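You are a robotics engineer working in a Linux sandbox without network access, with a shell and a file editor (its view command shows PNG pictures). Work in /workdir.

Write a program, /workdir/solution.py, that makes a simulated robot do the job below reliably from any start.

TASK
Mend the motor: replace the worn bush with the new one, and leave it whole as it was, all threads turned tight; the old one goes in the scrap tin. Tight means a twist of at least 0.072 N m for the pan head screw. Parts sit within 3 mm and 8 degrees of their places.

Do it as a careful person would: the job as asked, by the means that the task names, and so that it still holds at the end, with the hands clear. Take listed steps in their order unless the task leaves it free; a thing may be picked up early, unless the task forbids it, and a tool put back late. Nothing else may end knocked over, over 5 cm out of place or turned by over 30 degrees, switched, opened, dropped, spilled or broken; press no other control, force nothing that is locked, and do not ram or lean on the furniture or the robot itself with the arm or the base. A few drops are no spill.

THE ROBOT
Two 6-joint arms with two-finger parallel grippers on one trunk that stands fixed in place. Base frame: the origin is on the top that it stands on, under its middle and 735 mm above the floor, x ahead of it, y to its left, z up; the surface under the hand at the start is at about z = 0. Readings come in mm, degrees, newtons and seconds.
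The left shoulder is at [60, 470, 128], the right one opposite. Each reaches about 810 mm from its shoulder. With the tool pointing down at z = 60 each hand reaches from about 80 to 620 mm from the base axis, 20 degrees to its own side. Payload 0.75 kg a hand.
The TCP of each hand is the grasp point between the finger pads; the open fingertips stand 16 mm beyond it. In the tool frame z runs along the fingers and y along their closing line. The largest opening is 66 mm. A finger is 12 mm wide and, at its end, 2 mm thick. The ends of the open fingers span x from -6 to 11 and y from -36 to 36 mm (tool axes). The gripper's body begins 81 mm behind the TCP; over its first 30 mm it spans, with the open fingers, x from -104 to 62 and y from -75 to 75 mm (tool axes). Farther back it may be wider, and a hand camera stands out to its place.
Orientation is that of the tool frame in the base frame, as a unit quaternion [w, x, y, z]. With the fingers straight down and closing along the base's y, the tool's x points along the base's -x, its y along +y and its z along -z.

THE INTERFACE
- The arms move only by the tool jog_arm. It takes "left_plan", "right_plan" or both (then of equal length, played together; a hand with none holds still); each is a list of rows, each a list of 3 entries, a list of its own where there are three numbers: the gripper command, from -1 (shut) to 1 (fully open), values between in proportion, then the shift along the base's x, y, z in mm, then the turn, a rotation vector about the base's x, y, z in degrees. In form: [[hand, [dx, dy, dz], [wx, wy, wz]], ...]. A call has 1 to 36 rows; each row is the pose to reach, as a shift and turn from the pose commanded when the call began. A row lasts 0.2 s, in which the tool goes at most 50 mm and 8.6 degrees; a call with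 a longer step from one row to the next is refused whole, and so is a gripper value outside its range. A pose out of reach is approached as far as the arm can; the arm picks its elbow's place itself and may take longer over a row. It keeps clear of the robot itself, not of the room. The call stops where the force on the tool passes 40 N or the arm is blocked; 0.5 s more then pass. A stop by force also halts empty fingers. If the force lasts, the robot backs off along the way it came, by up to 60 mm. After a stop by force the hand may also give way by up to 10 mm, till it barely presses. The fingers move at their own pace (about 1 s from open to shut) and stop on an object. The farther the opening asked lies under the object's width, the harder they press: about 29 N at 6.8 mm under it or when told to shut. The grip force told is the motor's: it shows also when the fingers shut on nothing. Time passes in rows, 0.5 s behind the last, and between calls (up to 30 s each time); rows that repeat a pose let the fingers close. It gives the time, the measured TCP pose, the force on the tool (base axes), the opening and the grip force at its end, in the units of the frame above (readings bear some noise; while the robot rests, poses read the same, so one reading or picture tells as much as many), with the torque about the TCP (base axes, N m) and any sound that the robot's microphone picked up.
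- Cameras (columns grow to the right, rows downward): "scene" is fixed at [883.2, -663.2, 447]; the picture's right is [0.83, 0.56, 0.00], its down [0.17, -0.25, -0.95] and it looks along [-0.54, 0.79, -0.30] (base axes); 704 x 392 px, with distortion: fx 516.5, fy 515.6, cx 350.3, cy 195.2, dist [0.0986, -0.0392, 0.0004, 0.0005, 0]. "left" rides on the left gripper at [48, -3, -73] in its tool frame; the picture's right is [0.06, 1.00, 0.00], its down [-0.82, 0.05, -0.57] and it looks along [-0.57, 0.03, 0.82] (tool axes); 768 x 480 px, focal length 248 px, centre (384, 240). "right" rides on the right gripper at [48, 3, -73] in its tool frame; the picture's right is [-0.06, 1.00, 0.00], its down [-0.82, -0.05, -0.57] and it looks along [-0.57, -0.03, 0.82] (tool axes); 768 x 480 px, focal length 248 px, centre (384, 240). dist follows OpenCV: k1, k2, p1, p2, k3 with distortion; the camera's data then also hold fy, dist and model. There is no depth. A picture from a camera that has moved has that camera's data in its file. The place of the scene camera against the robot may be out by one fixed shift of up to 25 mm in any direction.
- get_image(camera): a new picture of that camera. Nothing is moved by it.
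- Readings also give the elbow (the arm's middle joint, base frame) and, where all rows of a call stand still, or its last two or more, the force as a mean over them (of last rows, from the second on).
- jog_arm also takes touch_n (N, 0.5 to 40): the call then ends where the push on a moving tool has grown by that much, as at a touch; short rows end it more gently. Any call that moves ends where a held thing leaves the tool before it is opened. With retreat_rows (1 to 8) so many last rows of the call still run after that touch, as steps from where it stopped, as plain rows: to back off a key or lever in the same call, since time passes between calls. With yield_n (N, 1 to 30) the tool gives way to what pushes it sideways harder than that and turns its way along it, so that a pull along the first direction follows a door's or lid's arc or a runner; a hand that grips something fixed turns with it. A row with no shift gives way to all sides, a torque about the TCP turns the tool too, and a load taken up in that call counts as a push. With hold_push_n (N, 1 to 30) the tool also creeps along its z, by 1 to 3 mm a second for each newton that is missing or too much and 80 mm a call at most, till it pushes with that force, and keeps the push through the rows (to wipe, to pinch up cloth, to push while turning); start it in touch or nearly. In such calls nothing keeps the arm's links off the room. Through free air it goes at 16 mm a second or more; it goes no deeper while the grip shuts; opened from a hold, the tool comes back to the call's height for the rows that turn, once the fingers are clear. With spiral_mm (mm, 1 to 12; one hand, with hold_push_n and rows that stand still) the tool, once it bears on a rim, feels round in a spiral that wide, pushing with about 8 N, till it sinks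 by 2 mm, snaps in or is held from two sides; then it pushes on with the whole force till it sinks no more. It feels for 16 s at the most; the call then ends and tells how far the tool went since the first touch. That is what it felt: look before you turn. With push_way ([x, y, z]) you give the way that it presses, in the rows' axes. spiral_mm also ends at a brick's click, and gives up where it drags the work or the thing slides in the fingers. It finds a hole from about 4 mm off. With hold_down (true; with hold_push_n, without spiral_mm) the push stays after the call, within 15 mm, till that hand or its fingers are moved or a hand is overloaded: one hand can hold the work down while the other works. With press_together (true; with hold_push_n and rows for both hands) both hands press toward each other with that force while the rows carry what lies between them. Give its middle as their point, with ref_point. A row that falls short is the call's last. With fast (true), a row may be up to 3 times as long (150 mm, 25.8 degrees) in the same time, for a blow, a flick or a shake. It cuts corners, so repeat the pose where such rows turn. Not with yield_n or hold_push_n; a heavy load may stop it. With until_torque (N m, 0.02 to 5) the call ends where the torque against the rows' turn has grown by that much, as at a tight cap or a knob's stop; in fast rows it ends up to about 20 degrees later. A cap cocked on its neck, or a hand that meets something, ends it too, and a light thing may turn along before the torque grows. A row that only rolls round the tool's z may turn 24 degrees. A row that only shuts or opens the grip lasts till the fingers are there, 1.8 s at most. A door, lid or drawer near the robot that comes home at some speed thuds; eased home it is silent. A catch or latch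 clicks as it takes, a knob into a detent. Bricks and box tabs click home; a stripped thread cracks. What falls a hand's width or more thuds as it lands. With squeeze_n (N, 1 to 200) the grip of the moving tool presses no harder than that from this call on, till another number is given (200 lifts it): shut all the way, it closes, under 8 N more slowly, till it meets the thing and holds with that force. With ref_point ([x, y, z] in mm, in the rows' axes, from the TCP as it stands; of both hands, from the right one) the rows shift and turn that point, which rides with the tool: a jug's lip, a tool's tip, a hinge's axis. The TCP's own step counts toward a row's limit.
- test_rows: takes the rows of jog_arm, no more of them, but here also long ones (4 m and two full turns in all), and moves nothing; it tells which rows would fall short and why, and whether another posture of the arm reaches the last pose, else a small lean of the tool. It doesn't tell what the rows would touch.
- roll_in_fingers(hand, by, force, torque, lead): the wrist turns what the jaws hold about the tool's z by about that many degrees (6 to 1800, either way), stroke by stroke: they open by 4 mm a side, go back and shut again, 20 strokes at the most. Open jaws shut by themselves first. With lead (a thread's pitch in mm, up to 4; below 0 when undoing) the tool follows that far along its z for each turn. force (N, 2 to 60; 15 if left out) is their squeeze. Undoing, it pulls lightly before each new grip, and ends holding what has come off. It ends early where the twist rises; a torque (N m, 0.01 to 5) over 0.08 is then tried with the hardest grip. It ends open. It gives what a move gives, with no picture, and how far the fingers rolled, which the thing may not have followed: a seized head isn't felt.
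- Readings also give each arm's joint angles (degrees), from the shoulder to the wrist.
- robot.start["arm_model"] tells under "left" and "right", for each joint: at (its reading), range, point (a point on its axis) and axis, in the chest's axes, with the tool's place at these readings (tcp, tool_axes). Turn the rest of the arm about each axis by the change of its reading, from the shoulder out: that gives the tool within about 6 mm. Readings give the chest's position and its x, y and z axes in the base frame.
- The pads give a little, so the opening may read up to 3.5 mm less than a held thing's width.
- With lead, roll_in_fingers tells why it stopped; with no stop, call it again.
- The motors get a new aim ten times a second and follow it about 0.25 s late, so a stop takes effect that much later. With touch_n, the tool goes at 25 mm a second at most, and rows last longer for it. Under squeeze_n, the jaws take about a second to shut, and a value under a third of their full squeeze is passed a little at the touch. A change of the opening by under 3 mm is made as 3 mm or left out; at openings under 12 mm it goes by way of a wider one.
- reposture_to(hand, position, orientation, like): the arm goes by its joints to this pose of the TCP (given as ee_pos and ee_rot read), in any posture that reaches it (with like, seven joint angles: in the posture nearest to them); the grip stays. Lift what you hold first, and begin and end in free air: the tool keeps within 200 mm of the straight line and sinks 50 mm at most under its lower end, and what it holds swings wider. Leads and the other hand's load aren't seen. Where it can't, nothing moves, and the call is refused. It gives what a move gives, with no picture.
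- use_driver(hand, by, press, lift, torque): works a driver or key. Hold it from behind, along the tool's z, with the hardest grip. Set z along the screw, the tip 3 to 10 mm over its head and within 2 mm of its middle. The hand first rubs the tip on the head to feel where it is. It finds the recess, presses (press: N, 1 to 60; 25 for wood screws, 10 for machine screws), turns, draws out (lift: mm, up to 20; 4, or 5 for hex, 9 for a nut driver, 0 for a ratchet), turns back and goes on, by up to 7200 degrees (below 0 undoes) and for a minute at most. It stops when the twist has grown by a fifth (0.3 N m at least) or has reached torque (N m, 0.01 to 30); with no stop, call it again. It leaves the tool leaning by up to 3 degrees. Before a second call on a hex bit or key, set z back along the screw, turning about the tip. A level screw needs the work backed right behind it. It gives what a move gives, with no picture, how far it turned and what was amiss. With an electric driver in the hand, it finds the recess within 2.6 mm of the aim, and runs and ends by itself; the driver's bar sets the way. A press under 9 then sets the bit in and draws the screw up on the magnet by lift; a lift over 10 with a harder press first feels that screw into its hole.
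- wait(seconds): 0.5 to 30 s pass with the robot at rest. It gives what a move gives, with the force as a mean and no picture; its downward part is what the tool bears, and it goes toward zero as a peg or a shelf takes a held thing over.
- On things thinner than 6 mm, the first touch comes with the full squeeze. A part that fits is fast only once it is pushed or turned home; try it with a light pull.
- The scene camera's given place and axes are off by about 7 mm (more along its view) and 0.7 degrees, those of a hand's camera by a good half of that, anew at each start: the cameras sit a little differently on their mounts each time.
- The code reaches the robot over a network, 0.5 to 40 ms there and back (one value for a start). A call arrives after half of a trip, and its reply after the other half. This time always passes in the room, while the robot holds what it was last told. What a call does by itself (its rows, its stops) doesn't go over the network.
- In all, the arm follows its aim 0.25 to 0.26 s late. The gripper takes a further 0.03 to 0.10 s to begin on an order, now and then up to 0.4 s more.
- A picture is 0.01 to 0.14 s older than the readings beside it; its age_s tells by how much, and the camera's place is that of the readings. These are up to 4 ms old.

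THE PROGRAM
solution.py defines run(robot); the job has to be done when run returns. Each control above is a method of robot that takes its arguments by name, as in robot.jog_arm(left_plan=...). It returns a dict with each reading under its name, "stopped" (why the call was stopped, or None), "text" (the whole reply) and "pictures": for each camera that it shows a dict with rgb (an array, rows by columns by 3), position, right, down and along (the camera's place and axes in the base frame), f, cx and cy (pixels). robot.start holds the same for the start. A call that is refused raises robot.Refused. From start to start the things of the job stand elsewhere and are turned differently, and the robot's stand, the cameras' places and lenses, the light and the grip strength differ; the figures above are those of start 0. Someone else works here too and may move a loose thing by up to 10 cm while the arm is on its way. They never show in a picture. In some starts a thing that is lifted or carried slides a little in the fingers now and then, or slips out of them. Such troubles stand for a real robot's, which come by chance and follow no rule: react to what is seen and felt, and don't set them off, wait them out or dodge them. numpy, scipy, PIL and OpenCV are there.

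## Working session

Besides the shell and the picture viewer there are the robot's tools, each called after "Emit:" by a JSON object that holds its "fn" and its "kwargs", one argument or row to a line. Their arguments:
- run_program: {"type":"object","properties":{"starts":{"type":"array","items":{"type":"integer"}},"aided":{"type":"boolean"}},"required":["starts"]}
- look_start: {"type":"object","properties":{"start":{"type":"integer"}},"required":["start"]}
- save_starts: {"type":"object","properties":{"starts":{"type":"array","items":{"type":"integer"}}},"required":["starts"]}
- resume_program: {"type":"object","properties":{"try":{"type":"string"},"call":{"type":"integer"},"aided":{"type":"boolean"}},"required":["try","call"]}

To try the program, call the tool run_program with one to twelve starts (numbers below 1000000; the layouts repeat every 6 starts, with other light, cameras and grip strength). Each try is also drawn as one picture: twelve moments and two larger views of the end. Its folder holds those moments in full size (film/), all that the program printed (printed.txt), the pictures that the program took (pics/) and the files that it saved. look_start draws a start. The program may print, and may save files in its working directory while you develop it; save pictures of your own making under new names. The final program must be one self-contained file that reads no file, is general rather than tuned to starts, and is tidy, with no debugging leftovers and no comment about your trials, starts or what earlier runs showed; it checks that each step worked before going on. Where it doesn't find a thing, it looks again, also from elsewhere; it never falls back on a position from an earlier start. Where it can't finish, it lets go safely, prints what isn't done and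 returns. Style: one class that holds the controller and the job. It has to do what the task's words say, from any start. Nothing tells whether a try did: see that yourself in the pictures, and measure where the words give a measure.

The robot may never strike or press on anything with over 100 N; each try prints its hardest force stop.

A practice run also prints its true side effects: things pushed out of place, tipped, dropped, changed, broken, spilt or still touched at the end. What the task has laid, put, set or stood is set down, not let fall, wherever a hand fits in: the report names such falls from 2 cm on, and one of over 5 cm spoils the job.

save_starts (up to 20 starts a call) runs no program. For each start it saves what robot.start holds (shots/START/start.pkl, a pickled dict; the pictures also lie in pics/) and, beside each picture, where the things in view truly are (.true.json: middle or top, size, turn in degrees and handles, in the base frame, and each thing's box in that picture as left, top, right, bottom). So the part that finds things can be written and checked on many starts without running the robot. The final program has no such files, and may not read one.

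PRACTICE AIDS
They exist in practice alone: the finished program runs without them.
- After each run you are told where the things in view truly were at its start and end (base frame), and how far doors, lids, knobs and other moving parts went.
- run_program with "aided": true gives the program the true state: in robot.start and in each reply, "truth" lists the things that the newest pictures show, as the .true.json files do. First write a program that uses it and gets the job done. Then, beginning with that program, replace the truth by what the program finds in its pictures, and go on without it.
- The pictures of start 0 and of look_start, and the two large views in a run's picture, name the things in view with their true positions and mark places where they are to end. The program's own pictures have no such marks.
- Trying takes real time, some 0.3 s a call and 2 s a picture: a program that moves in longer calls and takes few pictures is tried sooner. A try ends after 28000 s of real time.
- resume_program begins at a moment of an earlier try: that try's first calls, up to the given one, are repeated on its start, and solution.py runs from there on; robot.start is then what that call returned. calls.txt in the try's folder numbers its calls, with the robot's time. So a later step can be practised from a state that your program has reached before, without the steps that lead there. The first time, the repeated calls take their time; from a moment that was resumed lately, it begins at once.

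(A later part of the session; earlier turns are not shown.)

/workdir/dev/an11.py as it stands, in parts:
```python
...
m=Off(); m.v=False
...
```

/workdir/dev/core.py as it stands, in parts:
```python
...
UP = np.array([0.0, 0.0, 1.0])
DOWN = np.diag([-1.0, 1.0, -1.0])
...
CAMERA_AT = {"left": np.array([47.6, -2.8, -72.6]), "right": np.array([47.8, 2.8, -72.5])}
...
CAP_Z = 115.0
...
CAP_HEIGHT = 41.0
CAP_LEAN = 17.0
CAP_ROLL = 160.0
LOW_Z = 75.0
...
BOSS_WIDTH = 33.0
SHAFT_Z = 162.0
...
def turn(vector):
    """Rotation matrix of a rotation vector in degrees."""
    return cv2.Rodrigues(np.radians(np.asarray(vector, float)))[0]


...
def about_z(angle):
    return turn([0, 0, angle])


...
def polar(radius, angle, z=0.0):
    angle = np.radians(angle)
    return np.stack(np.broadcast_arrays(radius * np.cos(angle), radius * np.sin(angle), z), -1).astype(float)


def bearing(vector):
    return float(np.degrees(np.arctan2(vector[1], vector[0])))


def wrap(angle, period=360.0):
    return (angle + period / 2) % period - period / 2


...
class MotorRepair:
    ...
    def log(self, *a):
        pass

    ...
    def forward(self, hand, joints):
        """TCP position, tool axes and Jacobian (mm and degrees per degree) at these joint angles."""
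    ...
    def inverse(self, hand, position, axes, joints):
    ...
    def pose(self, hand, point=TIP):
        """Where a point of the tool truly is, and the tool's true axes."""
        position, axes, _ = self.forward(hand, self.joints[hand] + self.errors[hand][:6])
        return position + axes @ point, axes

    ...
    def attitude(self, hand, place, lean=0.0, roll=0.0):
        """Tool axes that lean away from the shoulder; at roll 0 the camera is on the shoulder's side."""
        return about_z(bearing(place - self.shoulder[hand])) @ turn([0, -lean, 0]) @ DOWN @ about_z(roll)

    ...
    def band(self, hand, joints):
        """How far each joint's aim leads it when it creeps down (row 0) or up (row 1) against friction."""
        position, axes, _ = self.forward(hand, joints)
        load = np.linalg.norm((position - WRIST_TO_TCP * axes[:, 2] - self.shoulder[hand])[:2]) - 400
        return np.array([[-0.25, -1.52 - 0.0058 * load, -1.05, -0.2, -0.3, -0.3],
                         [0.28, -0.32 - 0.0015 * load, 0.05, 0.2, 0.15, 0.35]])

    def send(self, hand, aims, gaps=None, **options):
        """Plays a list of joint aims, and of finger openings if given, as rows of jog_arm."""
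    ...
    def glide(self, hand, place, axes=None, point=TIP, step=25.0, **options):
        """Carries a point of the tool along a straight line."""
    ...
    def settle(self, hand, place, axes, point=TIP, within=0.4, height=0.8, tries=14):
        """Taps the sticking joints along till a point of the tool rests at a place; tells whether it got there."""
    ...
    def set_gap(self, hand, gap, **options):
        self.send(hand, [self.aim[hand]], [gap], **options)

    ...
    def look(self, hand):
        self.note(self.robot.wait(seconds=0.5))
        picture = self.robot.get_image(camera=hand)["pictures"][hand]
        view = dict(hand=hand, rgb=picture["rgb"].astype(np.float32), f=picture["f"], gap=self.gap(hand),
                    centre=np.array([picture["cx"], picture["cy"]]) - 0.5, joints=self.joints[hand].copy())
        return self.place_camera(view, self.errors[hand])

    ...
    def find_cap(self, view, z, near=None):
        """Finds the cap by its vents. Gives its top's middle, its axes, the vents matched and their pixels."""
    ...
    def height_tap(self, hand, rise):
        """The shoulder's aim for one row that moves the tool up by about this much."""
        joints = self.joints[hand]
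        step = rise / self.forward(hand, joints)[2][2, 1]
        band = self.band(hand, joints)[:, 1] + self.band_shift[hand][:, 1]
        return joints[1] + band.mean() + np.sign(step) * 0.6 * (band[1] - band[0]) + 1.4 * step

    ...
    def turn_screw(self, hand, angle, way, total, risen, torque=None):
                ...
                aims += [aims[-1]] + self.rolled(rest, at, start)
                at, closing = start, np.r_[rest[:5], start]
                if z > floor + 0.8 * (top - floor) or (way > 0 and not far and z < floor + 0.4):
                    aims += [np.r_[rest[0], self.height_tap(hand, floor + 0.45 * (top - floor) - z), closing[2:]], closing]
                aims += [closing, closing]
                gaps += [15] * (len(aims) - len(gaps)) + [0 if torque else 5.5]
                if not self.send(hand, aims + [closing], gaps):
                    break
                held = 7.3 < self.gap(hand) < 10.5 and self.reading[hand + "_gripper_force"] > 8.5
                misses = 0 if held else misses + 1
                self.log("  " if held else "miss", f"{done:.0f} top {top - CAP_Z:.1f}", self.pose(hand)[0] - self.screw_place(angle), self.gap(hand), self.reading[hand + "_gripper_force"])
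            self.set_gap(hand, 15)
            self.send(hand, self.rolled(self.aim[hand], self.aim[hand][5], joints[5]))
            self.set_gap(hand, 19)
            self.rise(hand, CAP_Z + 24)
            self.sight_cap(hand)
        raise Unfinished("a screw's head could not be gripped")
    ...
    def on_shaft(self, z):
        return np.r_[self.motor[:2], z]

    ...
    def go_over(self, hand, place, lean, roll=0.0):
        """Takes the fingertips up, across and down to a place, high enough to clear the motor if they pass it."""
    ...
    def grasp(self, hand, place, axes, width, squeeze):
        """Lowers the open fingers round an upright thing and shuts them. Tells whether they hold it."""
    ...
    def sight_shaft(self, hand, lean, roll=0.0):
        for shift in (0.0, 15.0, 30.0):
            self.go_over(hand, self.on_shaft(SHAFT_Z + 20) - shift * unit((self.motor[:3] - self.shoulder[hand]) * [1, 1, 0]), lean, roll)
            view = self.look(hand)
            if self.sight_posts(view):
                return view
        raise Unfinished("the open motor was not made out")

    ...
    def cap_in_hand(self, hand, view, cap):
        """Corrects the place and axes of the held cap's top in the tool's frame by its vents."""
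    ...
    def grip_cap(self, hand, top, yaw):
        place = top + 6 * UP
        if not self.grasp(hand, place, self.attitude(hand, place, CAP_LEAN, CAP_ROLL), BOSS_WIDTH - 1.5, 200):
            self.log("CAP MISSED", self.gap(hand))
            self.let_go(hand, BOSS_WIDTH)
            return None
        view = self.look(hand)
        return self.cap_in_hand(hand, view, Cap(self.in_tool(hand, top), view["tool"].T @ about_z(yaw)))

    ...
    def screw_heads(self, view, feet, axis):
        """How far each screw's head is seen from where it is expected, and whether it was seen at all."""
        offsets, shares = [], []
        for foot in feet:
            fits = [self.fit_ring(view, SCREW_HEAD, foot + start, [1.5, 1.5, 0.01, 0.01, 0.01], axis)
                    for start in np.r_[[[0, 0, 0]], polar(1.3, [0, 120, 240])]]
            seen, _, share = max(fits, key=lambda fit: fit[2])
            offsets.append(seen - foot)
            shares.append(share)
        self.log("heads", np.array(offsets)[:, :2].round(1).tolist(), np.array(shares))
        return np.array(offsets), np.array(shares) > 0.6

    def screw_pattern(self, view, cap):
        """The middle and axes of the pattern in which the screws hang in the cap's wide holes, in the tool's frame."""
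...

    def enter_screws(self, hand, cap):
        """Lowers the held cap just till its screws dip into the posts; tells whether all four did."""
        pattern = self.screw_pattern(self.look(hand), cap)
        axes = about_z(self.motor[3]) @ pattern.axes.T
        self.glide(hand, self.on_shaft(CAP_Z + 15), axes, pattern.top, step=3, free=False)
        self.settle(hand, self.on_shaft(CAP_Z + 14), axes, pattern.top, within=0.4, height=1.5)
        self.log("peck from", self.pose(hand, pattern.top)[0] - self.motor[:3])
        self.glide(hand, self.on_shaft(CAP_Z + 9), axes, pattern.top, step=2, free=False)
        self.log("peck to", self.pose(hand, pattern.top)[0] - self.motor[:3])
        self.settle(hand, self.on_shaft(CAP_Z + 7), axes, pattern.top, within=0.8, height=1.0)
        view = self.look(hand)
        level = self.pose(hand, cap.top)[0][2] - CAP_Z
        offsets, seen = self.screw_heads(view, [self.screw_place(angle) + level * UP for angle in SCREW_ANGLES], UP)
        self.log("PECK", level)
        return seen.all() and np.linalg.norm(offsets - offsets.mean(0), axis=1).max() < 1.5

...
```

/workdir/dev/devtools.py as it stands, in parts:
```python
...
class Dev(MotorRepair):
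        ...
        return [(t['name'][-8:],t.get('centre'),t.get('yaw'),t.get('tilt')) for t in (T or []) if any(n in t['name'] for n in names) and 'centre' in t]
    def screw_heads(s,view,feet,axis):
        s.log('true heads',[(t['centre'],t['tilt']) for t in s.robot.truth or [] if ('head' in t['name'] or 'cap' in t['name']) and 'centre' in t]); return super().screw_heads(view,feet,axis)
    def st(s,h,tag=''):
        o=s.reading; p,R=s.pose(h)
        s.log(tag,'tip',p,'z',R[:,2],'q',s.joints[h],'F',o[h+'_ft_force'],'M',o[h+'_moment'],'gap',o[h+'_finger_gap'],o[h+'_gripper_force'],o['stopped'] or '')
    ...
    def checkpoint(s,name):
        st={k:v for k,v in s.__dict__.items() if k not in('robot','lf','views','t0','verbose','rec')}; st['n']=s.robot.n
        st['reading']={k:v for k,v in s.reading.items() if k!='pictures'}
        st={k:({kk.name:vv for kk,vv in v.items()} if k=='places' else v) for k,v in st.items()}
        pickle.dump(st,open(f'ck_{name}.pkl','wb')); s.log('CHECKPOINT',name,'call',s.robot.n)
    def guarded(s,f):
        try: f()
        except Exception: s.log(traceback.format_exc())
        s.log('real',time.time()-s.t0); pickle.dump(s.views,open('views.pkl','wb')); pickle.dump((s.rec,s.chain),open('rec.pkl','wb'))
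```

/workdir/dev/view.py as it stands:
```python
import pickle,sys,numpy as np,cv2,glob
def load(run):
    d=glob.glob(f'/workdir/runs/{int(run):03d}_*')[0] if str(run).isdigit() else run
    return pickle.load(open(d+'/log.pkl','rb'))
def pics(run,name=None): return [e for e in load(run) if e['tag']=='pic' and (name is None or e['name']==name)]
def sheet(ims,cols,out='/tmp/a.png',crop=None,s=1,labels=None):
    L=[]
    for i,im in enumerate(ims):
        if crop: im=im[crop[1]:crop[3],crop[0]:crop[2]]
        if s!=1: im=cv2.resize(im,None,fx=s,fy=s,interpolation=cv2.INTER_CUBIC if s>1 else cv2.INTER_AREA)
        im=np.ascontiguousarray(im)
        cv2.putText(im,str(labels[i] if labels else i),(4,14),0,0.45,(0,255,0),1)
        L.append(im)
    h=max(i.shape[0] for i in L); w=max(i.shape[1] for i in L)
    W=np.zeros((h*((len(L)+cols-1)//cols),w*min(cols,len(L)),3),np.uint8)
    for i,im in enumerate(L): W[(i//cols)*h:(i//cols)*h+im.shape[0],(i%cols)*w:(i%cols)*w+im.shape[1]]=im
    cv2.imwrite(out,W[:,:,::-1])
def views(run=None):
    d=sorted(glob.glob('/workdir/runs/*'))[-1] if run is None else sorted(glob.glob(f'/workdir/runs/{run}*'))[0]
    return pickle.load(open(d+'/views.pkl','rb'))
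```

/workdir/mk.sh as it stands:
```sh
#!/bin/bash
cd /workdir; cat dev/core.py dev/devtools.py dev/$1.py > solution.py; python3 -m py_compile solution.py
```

View /tmp/a.png

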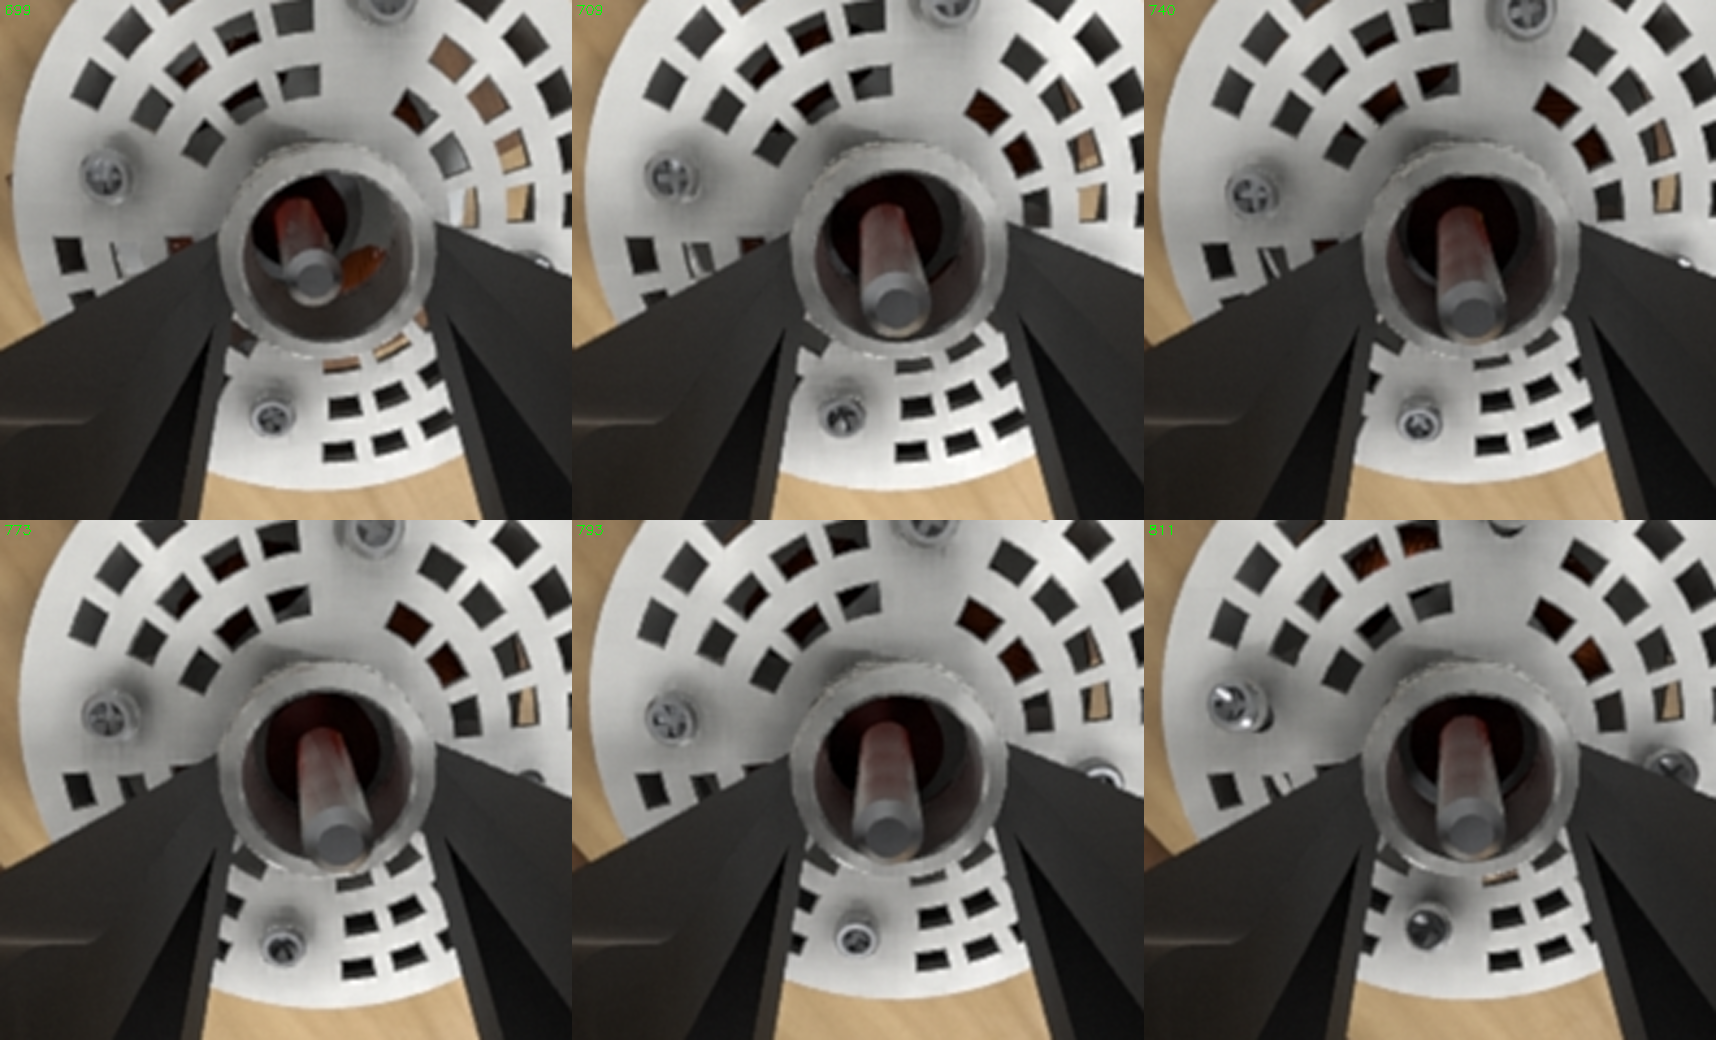

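```bash
cd /workdir; cat > dev/an16.py <<'E'
import sys; sys.path.insert(0,'/workdir/dev')
from an11 import *
for run,lo,hi in (('041_start1',699,811),('041_start3',668,749)):
    rec,chain=pickle.load(open(f'runs/{run}/rec.pkl','rb')); m.chain=chain; m.shoulder={h:chain[h]['points'][1] for h in chain}
    print(run)
    for r in rec:
        if lo<r['n']<lo+42:
            p0,A0,_=m.forward('right',r['q0']); p1,A1,_=m.forward('right',r['q']); b=m.band('right',r['q0'])
            print(r['n'],len(r['aims']),'lead',r['aims'][-1]-r['q']-b.mean(0),'tap',r['aims'][0]-r['aims'][-1] if len(r['aims'])==2 else '','dq',r['q']-r['q0'],'dp',p1+A1@[3,0,22]-p0-A0@[3,0,22])
    print(r['q'],b)
    break
E
python3 dev/an16.py | cut -c1-220
```

```text
041_start1
700 4 lead [-0.14  0.42  0.88 -0.07 -0.2   0.54] tap  dq [-0.8   0.65  0.37  2.36  0.45  2.3 ] dp [-2.76 -1.71 -9.04]
701 2 lead [ 0.07 -0.16  0.25  0.09 -0.51  0.18] tap [0.41 0.   0.62 0.   0.   0.  ] dq [-0.    0.02  0.   -0.17  0.2  -0.02] dp [-0.04 -1.01 -0.33]
702 2 lead [-0.09 -0.1   0.16  0.03 -0.14 -0.01] tap [0.47 0.   0.   0.   0.   0.31] dq [ 0.26 -0.03  0.03 -0.11 -0.17  0.32] dp [-1.19  1.81  0.31]
703 2 lead [ 0.01 -0.1   0.19 -0.06 -0.41  0.03] tap [-0.39  0.92  0.    0.    0.   -0.27] dq [-0.09  0.01 -0.01 -0.02  0.1  -0.01] dp [ 0.47 -0.87 -0.12]
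704 2 lead [ 0.01 -0.13  0.18 -0.06 -0.5   0.08] tap [0.37 0.   0.   0.   0.   0.  ] dq [ 0.01  0.01 -0.   -0.02  0.19  0.  ] dp [-0.53 -0.46 -0.21]
705 2 lead [ 0.03  0.01 -0.   -0.09 -0.08  0.1 ] tap [ 0.38  0.98 -0.7   0.    0.    0.  ] dq [ 0.    0.   -0.03  0.01 -0.23 -0.02] dp [0.62 0.74 0.33]
706 3 lead [ 0.03 -0.83  0.42 -0.01 -0.13 -0.3 ] tap  dq [ 0.01 -0.18  1.55  0.   -1.78  0.  ] dp [ 0.26  0.37 -6.22]
707 2 lead [-0.03 -0.02  0.16  0.12 -0.17  0.09] tap [ 0.39  1.01  0.    0.    0.37 -0.28] dq [ 0.07  0.06 -0.03 -0.2   0.   -0.05] dp [ 0.14  0.03 -0.34]
710 10 lead [ 0.31 -1.2   0.74  0.   -0.57  0.2 ] tap  dq [ 0.01  0.62 -0.59  0.42  0.68 -0.38] dp [-1.38  0.92 -2.95]
711 5 lead [ 0.17 -0.86 -0.47  0.05 -0.04 -0.08] tap  dq [ 0.15 -0.44 -2.03 -0.57  2.29  0.28] dp [ 0.16 -0.85 14.69]
716 2 lead [-0.31 -0.92  0.92  0.44 -0.71 -0.41] tap [ 0.22  0.14 -0.87 -0.68  0.86  0.15] dq [-0.44 -0.27  1.52  1.07 -1.59 -0.01] dp [ 0.24 -0.15 -5.22]
717 2 lead [ 0.08 -0.09 -0.32 -0.08 -0.25  0.12] tap [ 0.41  1.04  0.72  0.    0.   -0.27] dq [ 0.02  0.15  0.54  0.01 -0.02 -0.07] dp [-1.59 -1.35 -4.73]
718 2 lead [ 0.08 -0.09 -0.09  0.11 -0.18  0.13] tap [ 0.43 -1.   -0.74  0.    0.    0.  ] dq [ 0.02 -0.02 -0.29 -0.18 -0.09 -0.03] dp [1.37 0.8  2.04]
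719 2 lead [ 0.16 -0.16  0.02  0.04 -0.44  0.08] tap [ 0.47 -1.02  0.    0.    0.    0.  ] dq [ 0.01 -0.   -0.02 -0.12  0.17  0.02] dp [-0.09 -0.69 -0.  ]
720 2 lead [ 0.04 -0.09  0.4   0.11 -0.15  0.14] tap [ 0.53  0.   -0.69  0.    0.    0.  ] dq [ 0.2  -0.02 -0.59 -0.18 -0.12 -0.04] dp [0.94 2.94 3.84]
721 2 lead [-0.03 -0.09  0.27  0.04 -0.41  0.08] tap [0.47 0.   0.71 0.   0.   0.29] dq [ 0.13 -0.02  0.32 -0.12  0.14  0.13] dp [-1.78 -0.8  -1.89]
722 2 lead [ 0.01 -0.2   0.13  0.11 -0.27 -0.12] tap [-0.44  1.06  0.    0.    0.    0.27] dq [-0.03  0.2   0.01 -0.19  0.    0.29] dp [ 0.67 -0.71 -2.02]
723 2 lead [-0.01 -0.24  0.17  0.13 -0.35  0.02] tap [ 0.45 -1.03  0.    0.    0.    0.  ] dq [ 0.09 -0.   -0.03 -0.21  0.08  0.01] dp [-0.2  -0.09  0.09]
724 3 lead [-0.32 -1.14  1.    0.25 -0.72 -0.31] tap  dq [-0.45 -0.12  0.93  1.22 -1.24 -0.51] dp [ 0.5   0.85 -3.36]
725 2 lead [-0.02 -0.32  0.06  0.12 -0.49  0.03] tap [0.43 1.13 0.   0.   0.46 0.  ] dq [ 0.08  0.42  0.08 -0.19  0.46  0.  ] dp [-1.48 -1.56 -5.  ]
726 2 lead [ 0.04 -0.41  0.14 -0.08 -0.56  0.03] tap [ 0.41 -1.05  0.    0.   -0.41  0.  ] dq [-0.   -0.    0.   -0.   -0.08 -0.  ] dp [0.21 0.21 0.09]
727 2 lead [-0.04 -0.46  0.13  0.15 -0.61 -0.08] tap [ 0.42 -1.12  0.    0.   -0.45  0.  ] dq [ 0.09 -0.01  0.01 -0.23 -0.02  0.1 ] dp [0.   0.   0.03]
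728 2 lead [ 0.02 -0.54  0.06  0.04 -0.19  0.02] tap [ 0.4  -1.19  0.    0.   -0.53  0.  ] dq [ 0.01  0.    0.09 -0.12 -0.5   0.01] dp [ 1.26  0.89 -0.17]
729 2 lead [-0.01 -0.6   0.15  0.07 -0.52  0.02] tap [ 0.   -1.28  0.    0.36  0.41  0.  ] dq [ 0.02 -0.05 -0.01  0.02  0.31  0.01] dp [-0.93 -0.64  0.25]
730 2 lead [-0.01 -0.61  0.13 -0.03 -0.35  0.03] tap [ 0.   -1.34  0.    0.39 -0.34  0.  ] dq [ 0.01 -0.05  0.01  0.1  -0.19 -0.  ] dp [0.1  0.84 0.54]
731 2 lead [ 0.01 -0.23  0.25  0.17 -0.21  0.04] tap [ 0.   -1.37  0.    0.    0.    0.  ] dq [-0.01 -0.42 -0.11 -0.2  -0.19 -0.01] dp [1.42 0.35 4.87]
732 2 lead [-0.   -0.58  0.33 -0.13 -0.8   0.02] tap [0.   1.33 0.   0.42 0.41 0.  ] dq [ 0.01  0.47 -0.18  0.29  0.75  0.01] dp [-2.33 -0.82 -4.05]
733 2 lead [ 0.04 -0.3   0.16 -0.07 -0.5   0.05] tap [-0.42 -1.18  0.    0.   -0.24  0.  ] dq [-0.08 -0.22 -0.02  0.01 -0.19 -0.02] dp [1.1  0.1  2.42]
734 2 lead [ 0.02 -0.23  0.14 -0.17 -0.5   0.03] tap [0.4  1.17 0.   0.   0.   0.  ] dq [ 0.03 -0.01  0.    0.11  0.    0.  ] dp [-0.5   0.43  0.1 ]
735 2 lead [-0.02 -0.22  0.46  0.11 -0.7  -0.  ] tap [-0.4   1.24  0.    0.    0.    0.  ] dq [-0.01  0.05 -0.32 -0.18  0.2   0.03] dp [ 0.89 -0.11  1.28]
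736 2 lead [ 0.05 -0.43  0.16 -0.04 -0.57  0.06] tap [0.41 1.33 0.   0.   0.22 0.  ] dq [-0.01  0.41 -0.01 -0.02  0.21 -0.03] dp [-0.4 -0.7 -4.1]
737 2 lead [ 0.02 -0.26  0.12 -0.02 -0.22  0.03] tap [ 0.   -1.22  0.    0.37  0.    0.  ] dq [ 0.   -0.21  0.03  0.09 -0.3  -0.  ] dp [0.45 1.01 2.09]
738 2 lead [ 0.04 -0.32  0.16  0.03 -0.2   0.  ] tap [0.   0.   0.65 0.   0.   0.  ] dq [-0.02 -0.    0.16 -0.08 -0.32  0.02] dp [ 0.72  0.07 -0.7 ]
[48.83 38.54 46.26 -2.18 97.71 -1.4 ] [[-0.25 -2.14 -1.05 -0.2  -0.3  -0.3 ]
 [ 0.28 -0.48  0.05  0.2   0.15  0.35]]
```

```bash
cd /workdir; cp dev/core.py dev/core_v3.py; python3 - <<'E'
import re
s=open('dev/core.py').read()
s=s.replace("held = 7.3 < self.gap(hand) < 10.5","held = 6.9 < self.gap(hand) < 10.5")
s=s.replace("CAP_ROLL = 160.0","CAP_ROLL = -156.0")
s=s.replace("""        place = top + 6 * UP
        if not self.grasp(hand, place, self.attitude(hand, place, CAP_LEAN, CAP_ROLL), BOSS_WIDTH - 1.5, 200):""","""        place = top + 6 * UP
        axes = about_z(-180 - CAP_ROLL) @ self.attitude(hand, place, CAP_LEAN, 180.0)
        if not self.grasp(hand, place, axes, BOSS_WIDTH - 1.5, 200):""")
s=s.replace("np.array(shares) > 0.6","np.array(shares) > 0.7")
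s=s.replace('''    def enter_screws(self, hand, cap):''','''    def watch_cap(self, hand):
        """Brings a hand's camera low beside the motor, where it sees all four screws past the boss."""
        side = self.motor[3] + 90 * np.sign(self.shoulder[hand][1])
        axes = about_z(side + 200) @ turn([0, -75, 0]) @ DOWN
        camera = self.motor[:3] + polar(140, side, 50)
        self.set_gap(hand, 4)
        self.glide(hand, camera - 70 * axes[:, 2], axes, CAMERA_AT[hand], step=20)
        self.glide(hand, camera, axes, CAMERA_AT[hand], step=10)
        self.settle(hand, camera, axes, CAMERA_AT[hand], within=2.5, height=4.0, tries=4)

    def tap_to_height(self, hand, point, z, rest):
        """Moves a point of the tool up or down by short taps of the shoulder, with the other joints' aims at rest."""
        way = np.sign(z - self.pose(hand, point)[0][2])
        eagerness = 0.0
        for _ in range(14):
            before = self.pose(hand, point)[0][2]
            if (z - before) * way < 0.6:
                return True
            tap = self.height_tap(hand, way * (min(abs(z - before), 2.5) + eagerness))
            middle = self.joints[hand][1] + (self.band(hand, self.joints[hand]) + self.band_shift[hand]).mean(0)[1]
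            self.send(hand, [np.r_[rest[0], tap, rest[2:]], np.r_[rest[0], middle, rest[2:]]])
            self.log("tap", eagerness, self.pose(hand, point)[0] - self.motor[:3])
            if (self.pose(hand, point)[0][2] - before) * way < 0.4:
                eagerness += 0.7
        return False

    def enter_screws(self, hand, cap):''')
open('dev/core.py','w').write(s)
E
cat > dev/exp23.py <<'E'
import os
def run(robot):
    gap=robot.start['t']
    s=Dev(robot,'/workdir/runs/041_start%d/ck_on3.pkl'%(1 if robot.start['t']>1260 else 3)); s.guarded(lambda: go(s))
def heads(s):
    T=[t for t in s.robot.truth or [] if 'centre' in t]
    cap=[t for t in T if 'end cap' in t['name']]
    return [(t['centre'],t['tilt']) for t in cap],[(t['centre'][2],t['tilt']) for t in sorted([t for t in T if 'head' in t['name']],key=lambda t: bearing(np.array(t['centre'])-[430,-50,0])%360)]
def go(s):
    hand='right'; parked=s.parked; self=s
    s.sight_shaft(hand, CAP_LEAN, CAP_ROLL)
    self.set_gap(hand, BOSS_WIDTH + 15)
    self.go_over(hand, parked[:3] + 65 * UP, CAP_LEAN, CAP_ROLL)
    found = self.find_cap(self.look(hand), parked[2])
    parked = np.r_[found[0][:2], parked[2], parked[3] + wrap(bearing(found[1][:, 0]) - parked[3], 90)]
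    cap = self.grip_cap(hand, parked[:3], parked[3])
    high = SHAFT_Z + CAP_HEIGHT + 10
    self.glide(hand, np.r_[parked[:2], high], None, cap.top, step=15)
    axes = about_z(self.motor[3]) @ cap.axes.T
    self.glide(hand, self.on_shaft(high), axes, cap.top, step=18)
    self.glide(hand, self.on_shaft(CAP_Z + 22), axes, cap.top, step=8)
    s.st(hand)
    s.watch_cap('left'); s.st('left'); s.robot.get_image(camera='scene')
    s.cap=cap; s.cap=(cap.top,cap.axes); s.checkpoint('watch')
    for k in range(5):
        view=s.look(hand)
        cap=s.cap_in_hand(hand,view,cap)
        pattern=s.screw_pattern(view,cap)
        axes = about_z(self.motor[3]) @ pattern.axes.T
        if k==0: s.glide(hand, self.on_shaft(CAP_Z + 17), axes, pattern.top, step=3)
        s.settle(hand, self.on_shaft(CAP_Z + 14), axes, pattern.top, within=0.5, height=1.3)
        v=s.look('left'); s.views[-1].update(cap=s.pose(hand,cap.top)[0],capaxes=s.pose(hand)[1]@cap.axes,kind='hover'); s.log('HOVER',s.pose(hand,pattern.top)[0]-s.motor[:3],heads(s))
        off=s.errors[hand][:6]
        q=s.inverse(hand,self.on_shaft(CAP_Z+14)-axes@pattern.top,axes,s.joints[hand]+off)[0]-off
        rest=q+(s.band(hand,q)+s.band_shift[hand]).mean(0)
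        rest[[0,2]]=(s.joints[hand]+(s.band(hand,q)+s.band_shift[hand]).mean(0))[[0,2]]
        s.tap_to_height(hand,cap.top,CAP_Z+7,rest)
        v=s.look('left'); s.views[-1].update(cap=s.pose(hand,cap.top)[0],capaxes=s.pose(hand)[1]@cap.axes,kind='peck'); s.log('PECK',s.pose(hand,pattern.top)[0]-s.motor[:3],heads(s))
        s.tap_to_height(hand,cap.top,CAP_Z+14,rest)
E
sed -i 's/^    def screw_heads(s,view,feet,axis):/    def screw_heads_(s,view,feet,axis):/' dev/devtools.py; ./mk.sh exp23
```

```text
(no output)
```

Emit:
{"fn": "resume_program", "kwargs": {
  "try": "041_start3",
  "call": 640,
  "aided": true
}}

```text
start 3: the program ran to its end; ended at 1379 s after 159 calls; force stops 0; side effects: mo cover is still touched; picture: runs/042_start3/film.png
truly, at the start (base frame, mm): new bush middle [480.0, 100.0, 22.0], turned 90.0 degrees; vented end cap middle [430.0, -50.0, 104.0], turned 90.0 degrees; pan head screw middle [405.0, -75.0, 110.0], turned 90.0 degrees; pan head screw middle [455.0, -75.0, 110.0], turned 90.0 degrees; pan head screw middle [455.0, -24.0, 110.0], turned 90.0 degrees; scrap tin top [390.0, 250.0, 16.0], turned 90.0 degrees; motor leaflet middle [180.0, -73.0, 133.0], turned 88.0 degrees; customer motor middle [415.0, -50.0, 87.0], turned 90.0 degrees; scrap tin middle [390.0, 250.0, 23.0], turned 90.0 degrees; motor service board middle [460.0, -50.0, 19.0], turned 90.0 degrees; service screwdriver middle [560.0, 240.0, 27.0], turned -90.0 degrees
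truly, at the end (base frame, mm): oil slinger middle [429.0, -51.0, 115.0], turned 85.0 degrees; vented end cap middle [428.0, -51.0, 120.0], turned 90.0 degrees; bush retainer middle [429.0, -51.0, 96.0], turned 97.0 degrees; pan head screw middle [403.0, -77.0, 126.0], turned 168.0 degrees; pan head screw middle [454.0, -77.0, 126.0], turned 129.0 degrees; pan head screw middle [454.0, -26.0, 127.0], turned 110.0 degrees; worn bush middle [390.0, 252.0, 26.0], turned 124.0 degrees; scrap tin top [390.0, 250.0, 16.0], turned 90.0 degrees; customer motor middle [414.0, -50.0, 87.0], turned 90.0 degrees; motor service board middle [460.0, -50.0, 19.0], turned 90.0 degrees; motor leaflet middle [180.0, -73.0, 133.0], turned 88.0 degrees; scrap tin middle [390.0, 250.0, 23.0], turned 90.0 degrees; service screwdriver middle [560.0, 240.0, 27.0], turned -90.0 degrees
```

```bash
cd /workdir; ./L 230; cat > /tmp/v.py <<'E'
import sys; sys.path.insert(0,'dev')
from view import *
from PIL import Image
V=views()
L=[v for v in V if v['hand']=='left']; R=[v for v in V if v['hand']=='right']
sc=np.array(Image.open(sorted(glob.glob(sorted(glob.glob('runs/*'))[-1]+'/pics/*scene.png'))[-1]).convert('RGB'))
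sheet([L[0]['rgb'],R[3]['rgb'],cv2.resize(sc[0:260,150:566],(768,480))],2)
E
python3 /tmp/v.py
```

```text
[645 1235s] posts 4 [ 0.61 -0.14 -0.26] [ 0.03 -0.13  0.08  0.    0.11 -0.1  -0.22  0.23]
[654 1244s] settled 1 [-0.63  0.96  0.7   0.08  0.02  0.14]
[656 1246s] settled 1 [-0.79  0.05 -0.72 -0.47  0.49 -0.06]
[659 1248s] cap in hand [-1.26 -0.56 -0.49] [-0.38 -0.36  0.2 ] 27
[662 1257s]  tip [439.02 -48.86 144.33] z [ 0.26  0.11 -0.96] q [  49.6    32.22   57.32   -5.58   80.01 -148.08] F [4.3, 5.4, 0.7] M [-0.02, 0.05, 0.07] gap 28.8 32.5 
[667 1265s] settled 2 [1.04 0.61 1.36 0.81 0.27 0.49]
[667 1265s]  tip [472.46   2.11 188.14] z [ 0.34 -0.91 -0.24] q [  39.73   22.29   95.81  109.1    32.3  -122.9 ] F [-1.6, 0.0, -0.5] M [0.03, -0.07, 0.03] gap 4.5 0.0 
[668 1265s] CHECKPOINT watch call 668
[670 1266s] cap in hand [ 0.    0.03 -0.  ] [-0.12  0.08  0.02] 25
[670 1266s] heads [[0.3, 0.3], [1.1, 0.1], [-0.2, -0.2], [-1.1, -1.7]] [0.95 0.87 0.95 0.42]
[670 1266s] pattern [ 0.51  0.22 -0.82] [0.31 0.34 0.35 0.  ]
[679 1276s] settled 8 [ 0.23  0.43 -0.06 -0.23 -0.95  0.03]
[681 1277s] HOVER [ 0.26  0.33 14.25] ([([430.0, -50.0, 118.0], 1)], [(124.0, 1), (125.0, 1), (125.0, 1), (124.0, 1)])
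[682 1278s] tap 0.0 [ 2.66 -1.64 13.18]
[683 1279s] tap 0.0 [ 3.95 -1.32 11.22]
[684 1280s] tap 0.0 [ 2.42 -1.88  8.89]
[685 1281s] tap 0.0 [ 2.66 -1.62  9.13]
[686 1282s] tap 0.7 [ 2.92 -1.27  8.87]
[687 1283s] tap 1.4 [ 3.37 -1.36  7.69]
[688 1284s] tap 1.4 [ 3.44 -0.94  7.18]
[690 1284s] PECK [ 3.72 -0.86  7.33] ([([434.0, -51.0, 111.0], 1)], [(121.0, 0), (121.0, 4), (121.0, 0)])
[691 1285s] tap 0.0 [ 4.12 -0.42 10.11]
[692 1286s] tap 0.0 [ 2.37 -1.92 11.45]
[693 1287s] tap 0.0 [ 3.42 -0.66 15.79]
[695 1288s] cap in hand [ 0.01 -0.    0.07] [-0.07  0.12  0.11] 24
[695 1288s] heads [[0.9, 0.6], [0.5, 0.1], [2.1, 0.2], [-1.3, -1.3]] [0.87 0.85 0.8  0.56]
[695 1288s] pattern [1.26 0.17 0.28] [0.7  0.64 0.79 0.  ]
[709 1302s] settled 14 [-0.54 -1.   -0.45 -1.07 -0.36 -0.37]
[711 1303s] HOVER [ 0.5   1.07 14.44] ([([430.0, -49.0, 118.0], 1)], [(125.0, 1), (125.0, 1), (124.0, 1), (124.0, 1)])
[712 1304s] tap 0.0 [ 0.38 -4.49 12.74]
[713 1305s] tap 0.0 [ 0.57 -3.44 11.91]
[714 1306s] tap 0.0 [-0.05 -4.42 10.96]
[715 1307s] tap 0.0 [-0.37 -4.9  11.05]
[716 1308s] tap 0.7 [ 0.6  -3.09  8.12]
[717 1309s] tap 0.7 [ 0.54 -3.56  7.77]
[718 1310s] tap 1.4 [ 1.17 -3.09  7.49]
[720 1311s] PECK [ 2.37 -3.07  7.56] ([([431.0, -54.0, 111.0], 1)], [(121.0, 0), (121.0, 0), (121.0, 0)])
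[721 1312s] tap 0.0 [ 0.85 -3.45  9.51]
[722 1312s] tap 0.0 [ 1.18 -3.64 10.9 ]
[723 1313s] tap 0.0 [ 1.72 -3.6  11.7 ]
[724 1314s] tap 0.0 [ 1.12 -4.05 13.32]
[725 1315s] tap 0.0 [-0.07 -4.68 16.33]
[727 1316s] cap in hand [-0.    0.03 -0.06] [ 0.   -0.18  0.06] 24
[727 1316s] heads [[-0.0, -0.5], [-0.4, 1.4], [-0.5, 0.4], [-0.6, -1.7]] [0.96 0.82 0.76 0.4 ]
[727 1316s] pattern [-0.38  0.43  0.82] [0.58 0.72 0.61 0.  ]
[735 1324s] settled 8 [-0.22 -0.39  0.46 -1.44  0.49 -0.2 ]
[737 1326s] HOVER [-0.12  0.31 13.59] ([([431.0, -50.0, 117.0], 2)], [(124.0, 2), (124.0, 2), (123.0, 2), (123.0, 2)])
[738 1326s] tap 0.0 [-2.91 -7.33 11.21]
[739 1327s] tap 0.0 [-3.03 -7.41 10.89]
[740 1328s] tap 0.7 [-3.11 -7.72 11.09]
[741 1329s] tap 1.4 [-3.13 -7.74 11.16]
[742 1330s] tap 2.1 [-2.58 -7.69  9.35]
[743 1331s] tap 2.1 [-2.15 -7.83  8.25]
[744 1332s] tap 2.1 [-1.84 -7.94  7.4 ]
[746 1333s] PECK [-2.17 -7.46  7.47] ([([429.0, -58.0, 111.0], 1)], [(117.0, 1), (118.0, 1), (117.0, 1)])
[747 1334s] tap 0.0 [-2.17 -8.19  7.81]
[748 1335s] tap 0.7 [-2.2  -8.05  7.41]
[749 1336s] tap 1.4 [-2.15 -7.65  8.8 ]
[750 1337s] tap 1.4 [-2.26 -7.71  8.91]
[751 1338s] tap 2.1 [-1.74 -7.26  9.29]
[752 1339s] tap 2.8 [-1.89 -7.52  9.29]
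[753 1340s] tap 3.5 [-2.33 -8.21  9.56]
[754 1340s] tap 4.2 [-2.5  -8.37 10.86]
[755 1342s] tap 4.2 [-2.84 -8.06 13.68]
[757 1342s] cap in hand [0.13 0.06 0.  ] [ 0.57 -0.46  0.16] 25
[757 1342s] heads [[-0.1, -1.3], [-1.1, -0.4], [-0.5, 0.2], [-0.8, -1.5]] [0.95 0.78 0.82 0.36]
[757 1342s] pattern [-0.77 -0.6   1.07] [0.24 0.28 0.33 0.  ]
[764 1350s] settled 7 [ 0.27  0.    0.59 -0.68  0.04  0.01]
[766 1351s] HOVER [-0.13  0.12 13.82] ([([431.0, -49.0, 117.0], 1)], [(124.0, 1), (124.0, 1), (123.0, 1)])
[767 1352s] tap 0.0 [-1.69 -3.12 11.16]
[768 1352s] tap 0.0 [-1.11 -3.17 10.  ]
[769 1353s] tap 0.0 [-1.47 -4.14  9.76]
[770 1354s] tap 0.7 [-0.86 -2.31  8.32]
[771 1355s] tap 0.7 [-0.79 -1.73  5.15]
[773 1356s] PECK [-1.59 -2.48  5.26] ([([430.0, -52.0, 109.0], 1)], [(121.0, 28), (121.0, 18), (121.0, 25)])
[774 1357s] tap 0.0 [-1.86 -3.11  8.48]
[775 1358s] tap 0.0 [-2.38 -4.85 11.01]
[776 1359s] tap 0.0 [-1.54 -3.88 12.65]
[777 1360s] tap 0.0 [-0.85 -4.34 13.49]
[779 1361s] cap in hand [ 0.02  0.01 -0.02] [ 0.03 -0.05  0.05] 26
[779 1361s] heads [[0.1, 0.7], [-1.6, -0.1], [-0.2, -0.8], [-0.8, -2.3]] [1.   0.82 0.82 0.4 ]
[779 1361s] pattern [-0.55 -0.03  0.17] [1.02 0.96 0.91 0.  ]
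[782 1365s] settled 3 [-0.1  -0.26  0.62 -0.29  0.15  0.31]
[784 1366s] HOVER [-0.02  0.13 13.26] ([([431.0, -50.0, 117.0], 0)], [(124.0, 0), (124.0, 0), (123.0, 0)])
[785 1366s] tap 0.0 [-0.34 -0.71  9.62]
[786 1367s] tap 0.0 [-1.24 -0.12  3.9 ]
[788 1368s] PECK [-1.79 -0.16  4.01] ([([429.0, -51.0, 108.0], 1)], [(115.0, 0), (115.0, 1), (115.0, 0)])
[789 1369s] tap 0.0 [-1.37 -0.11  2.02]
[790 1370s] tap 0.7 [-1.26 -0.53  2.74]
[791 1371s] tap 0.7 [-1.46 -1.15  4.31]
[792 1372s] tap 0.7 [-2.02 -1.6   5.27]
[793 1373s] tap 0.7 [-1.45 -1.4   7.9 ]
[794 1374s] tap 0.7 [-2.24 -1.2   9.24]
[795 1375s] tap 0.7 [-1.66  0.57 10.17]
[796 1376s] tap 0.7 [-1.88  0.7   9.84]
[797 1377s] tap 1.4 [-2.01  0.89  9.36]
[798 1378s] tap 2.1 [-3.03 -0.06 11.07]
[799 1379s] tap 2.1 [-2.51 -1.1  16.69]
[799 1379s] real 189.57
```

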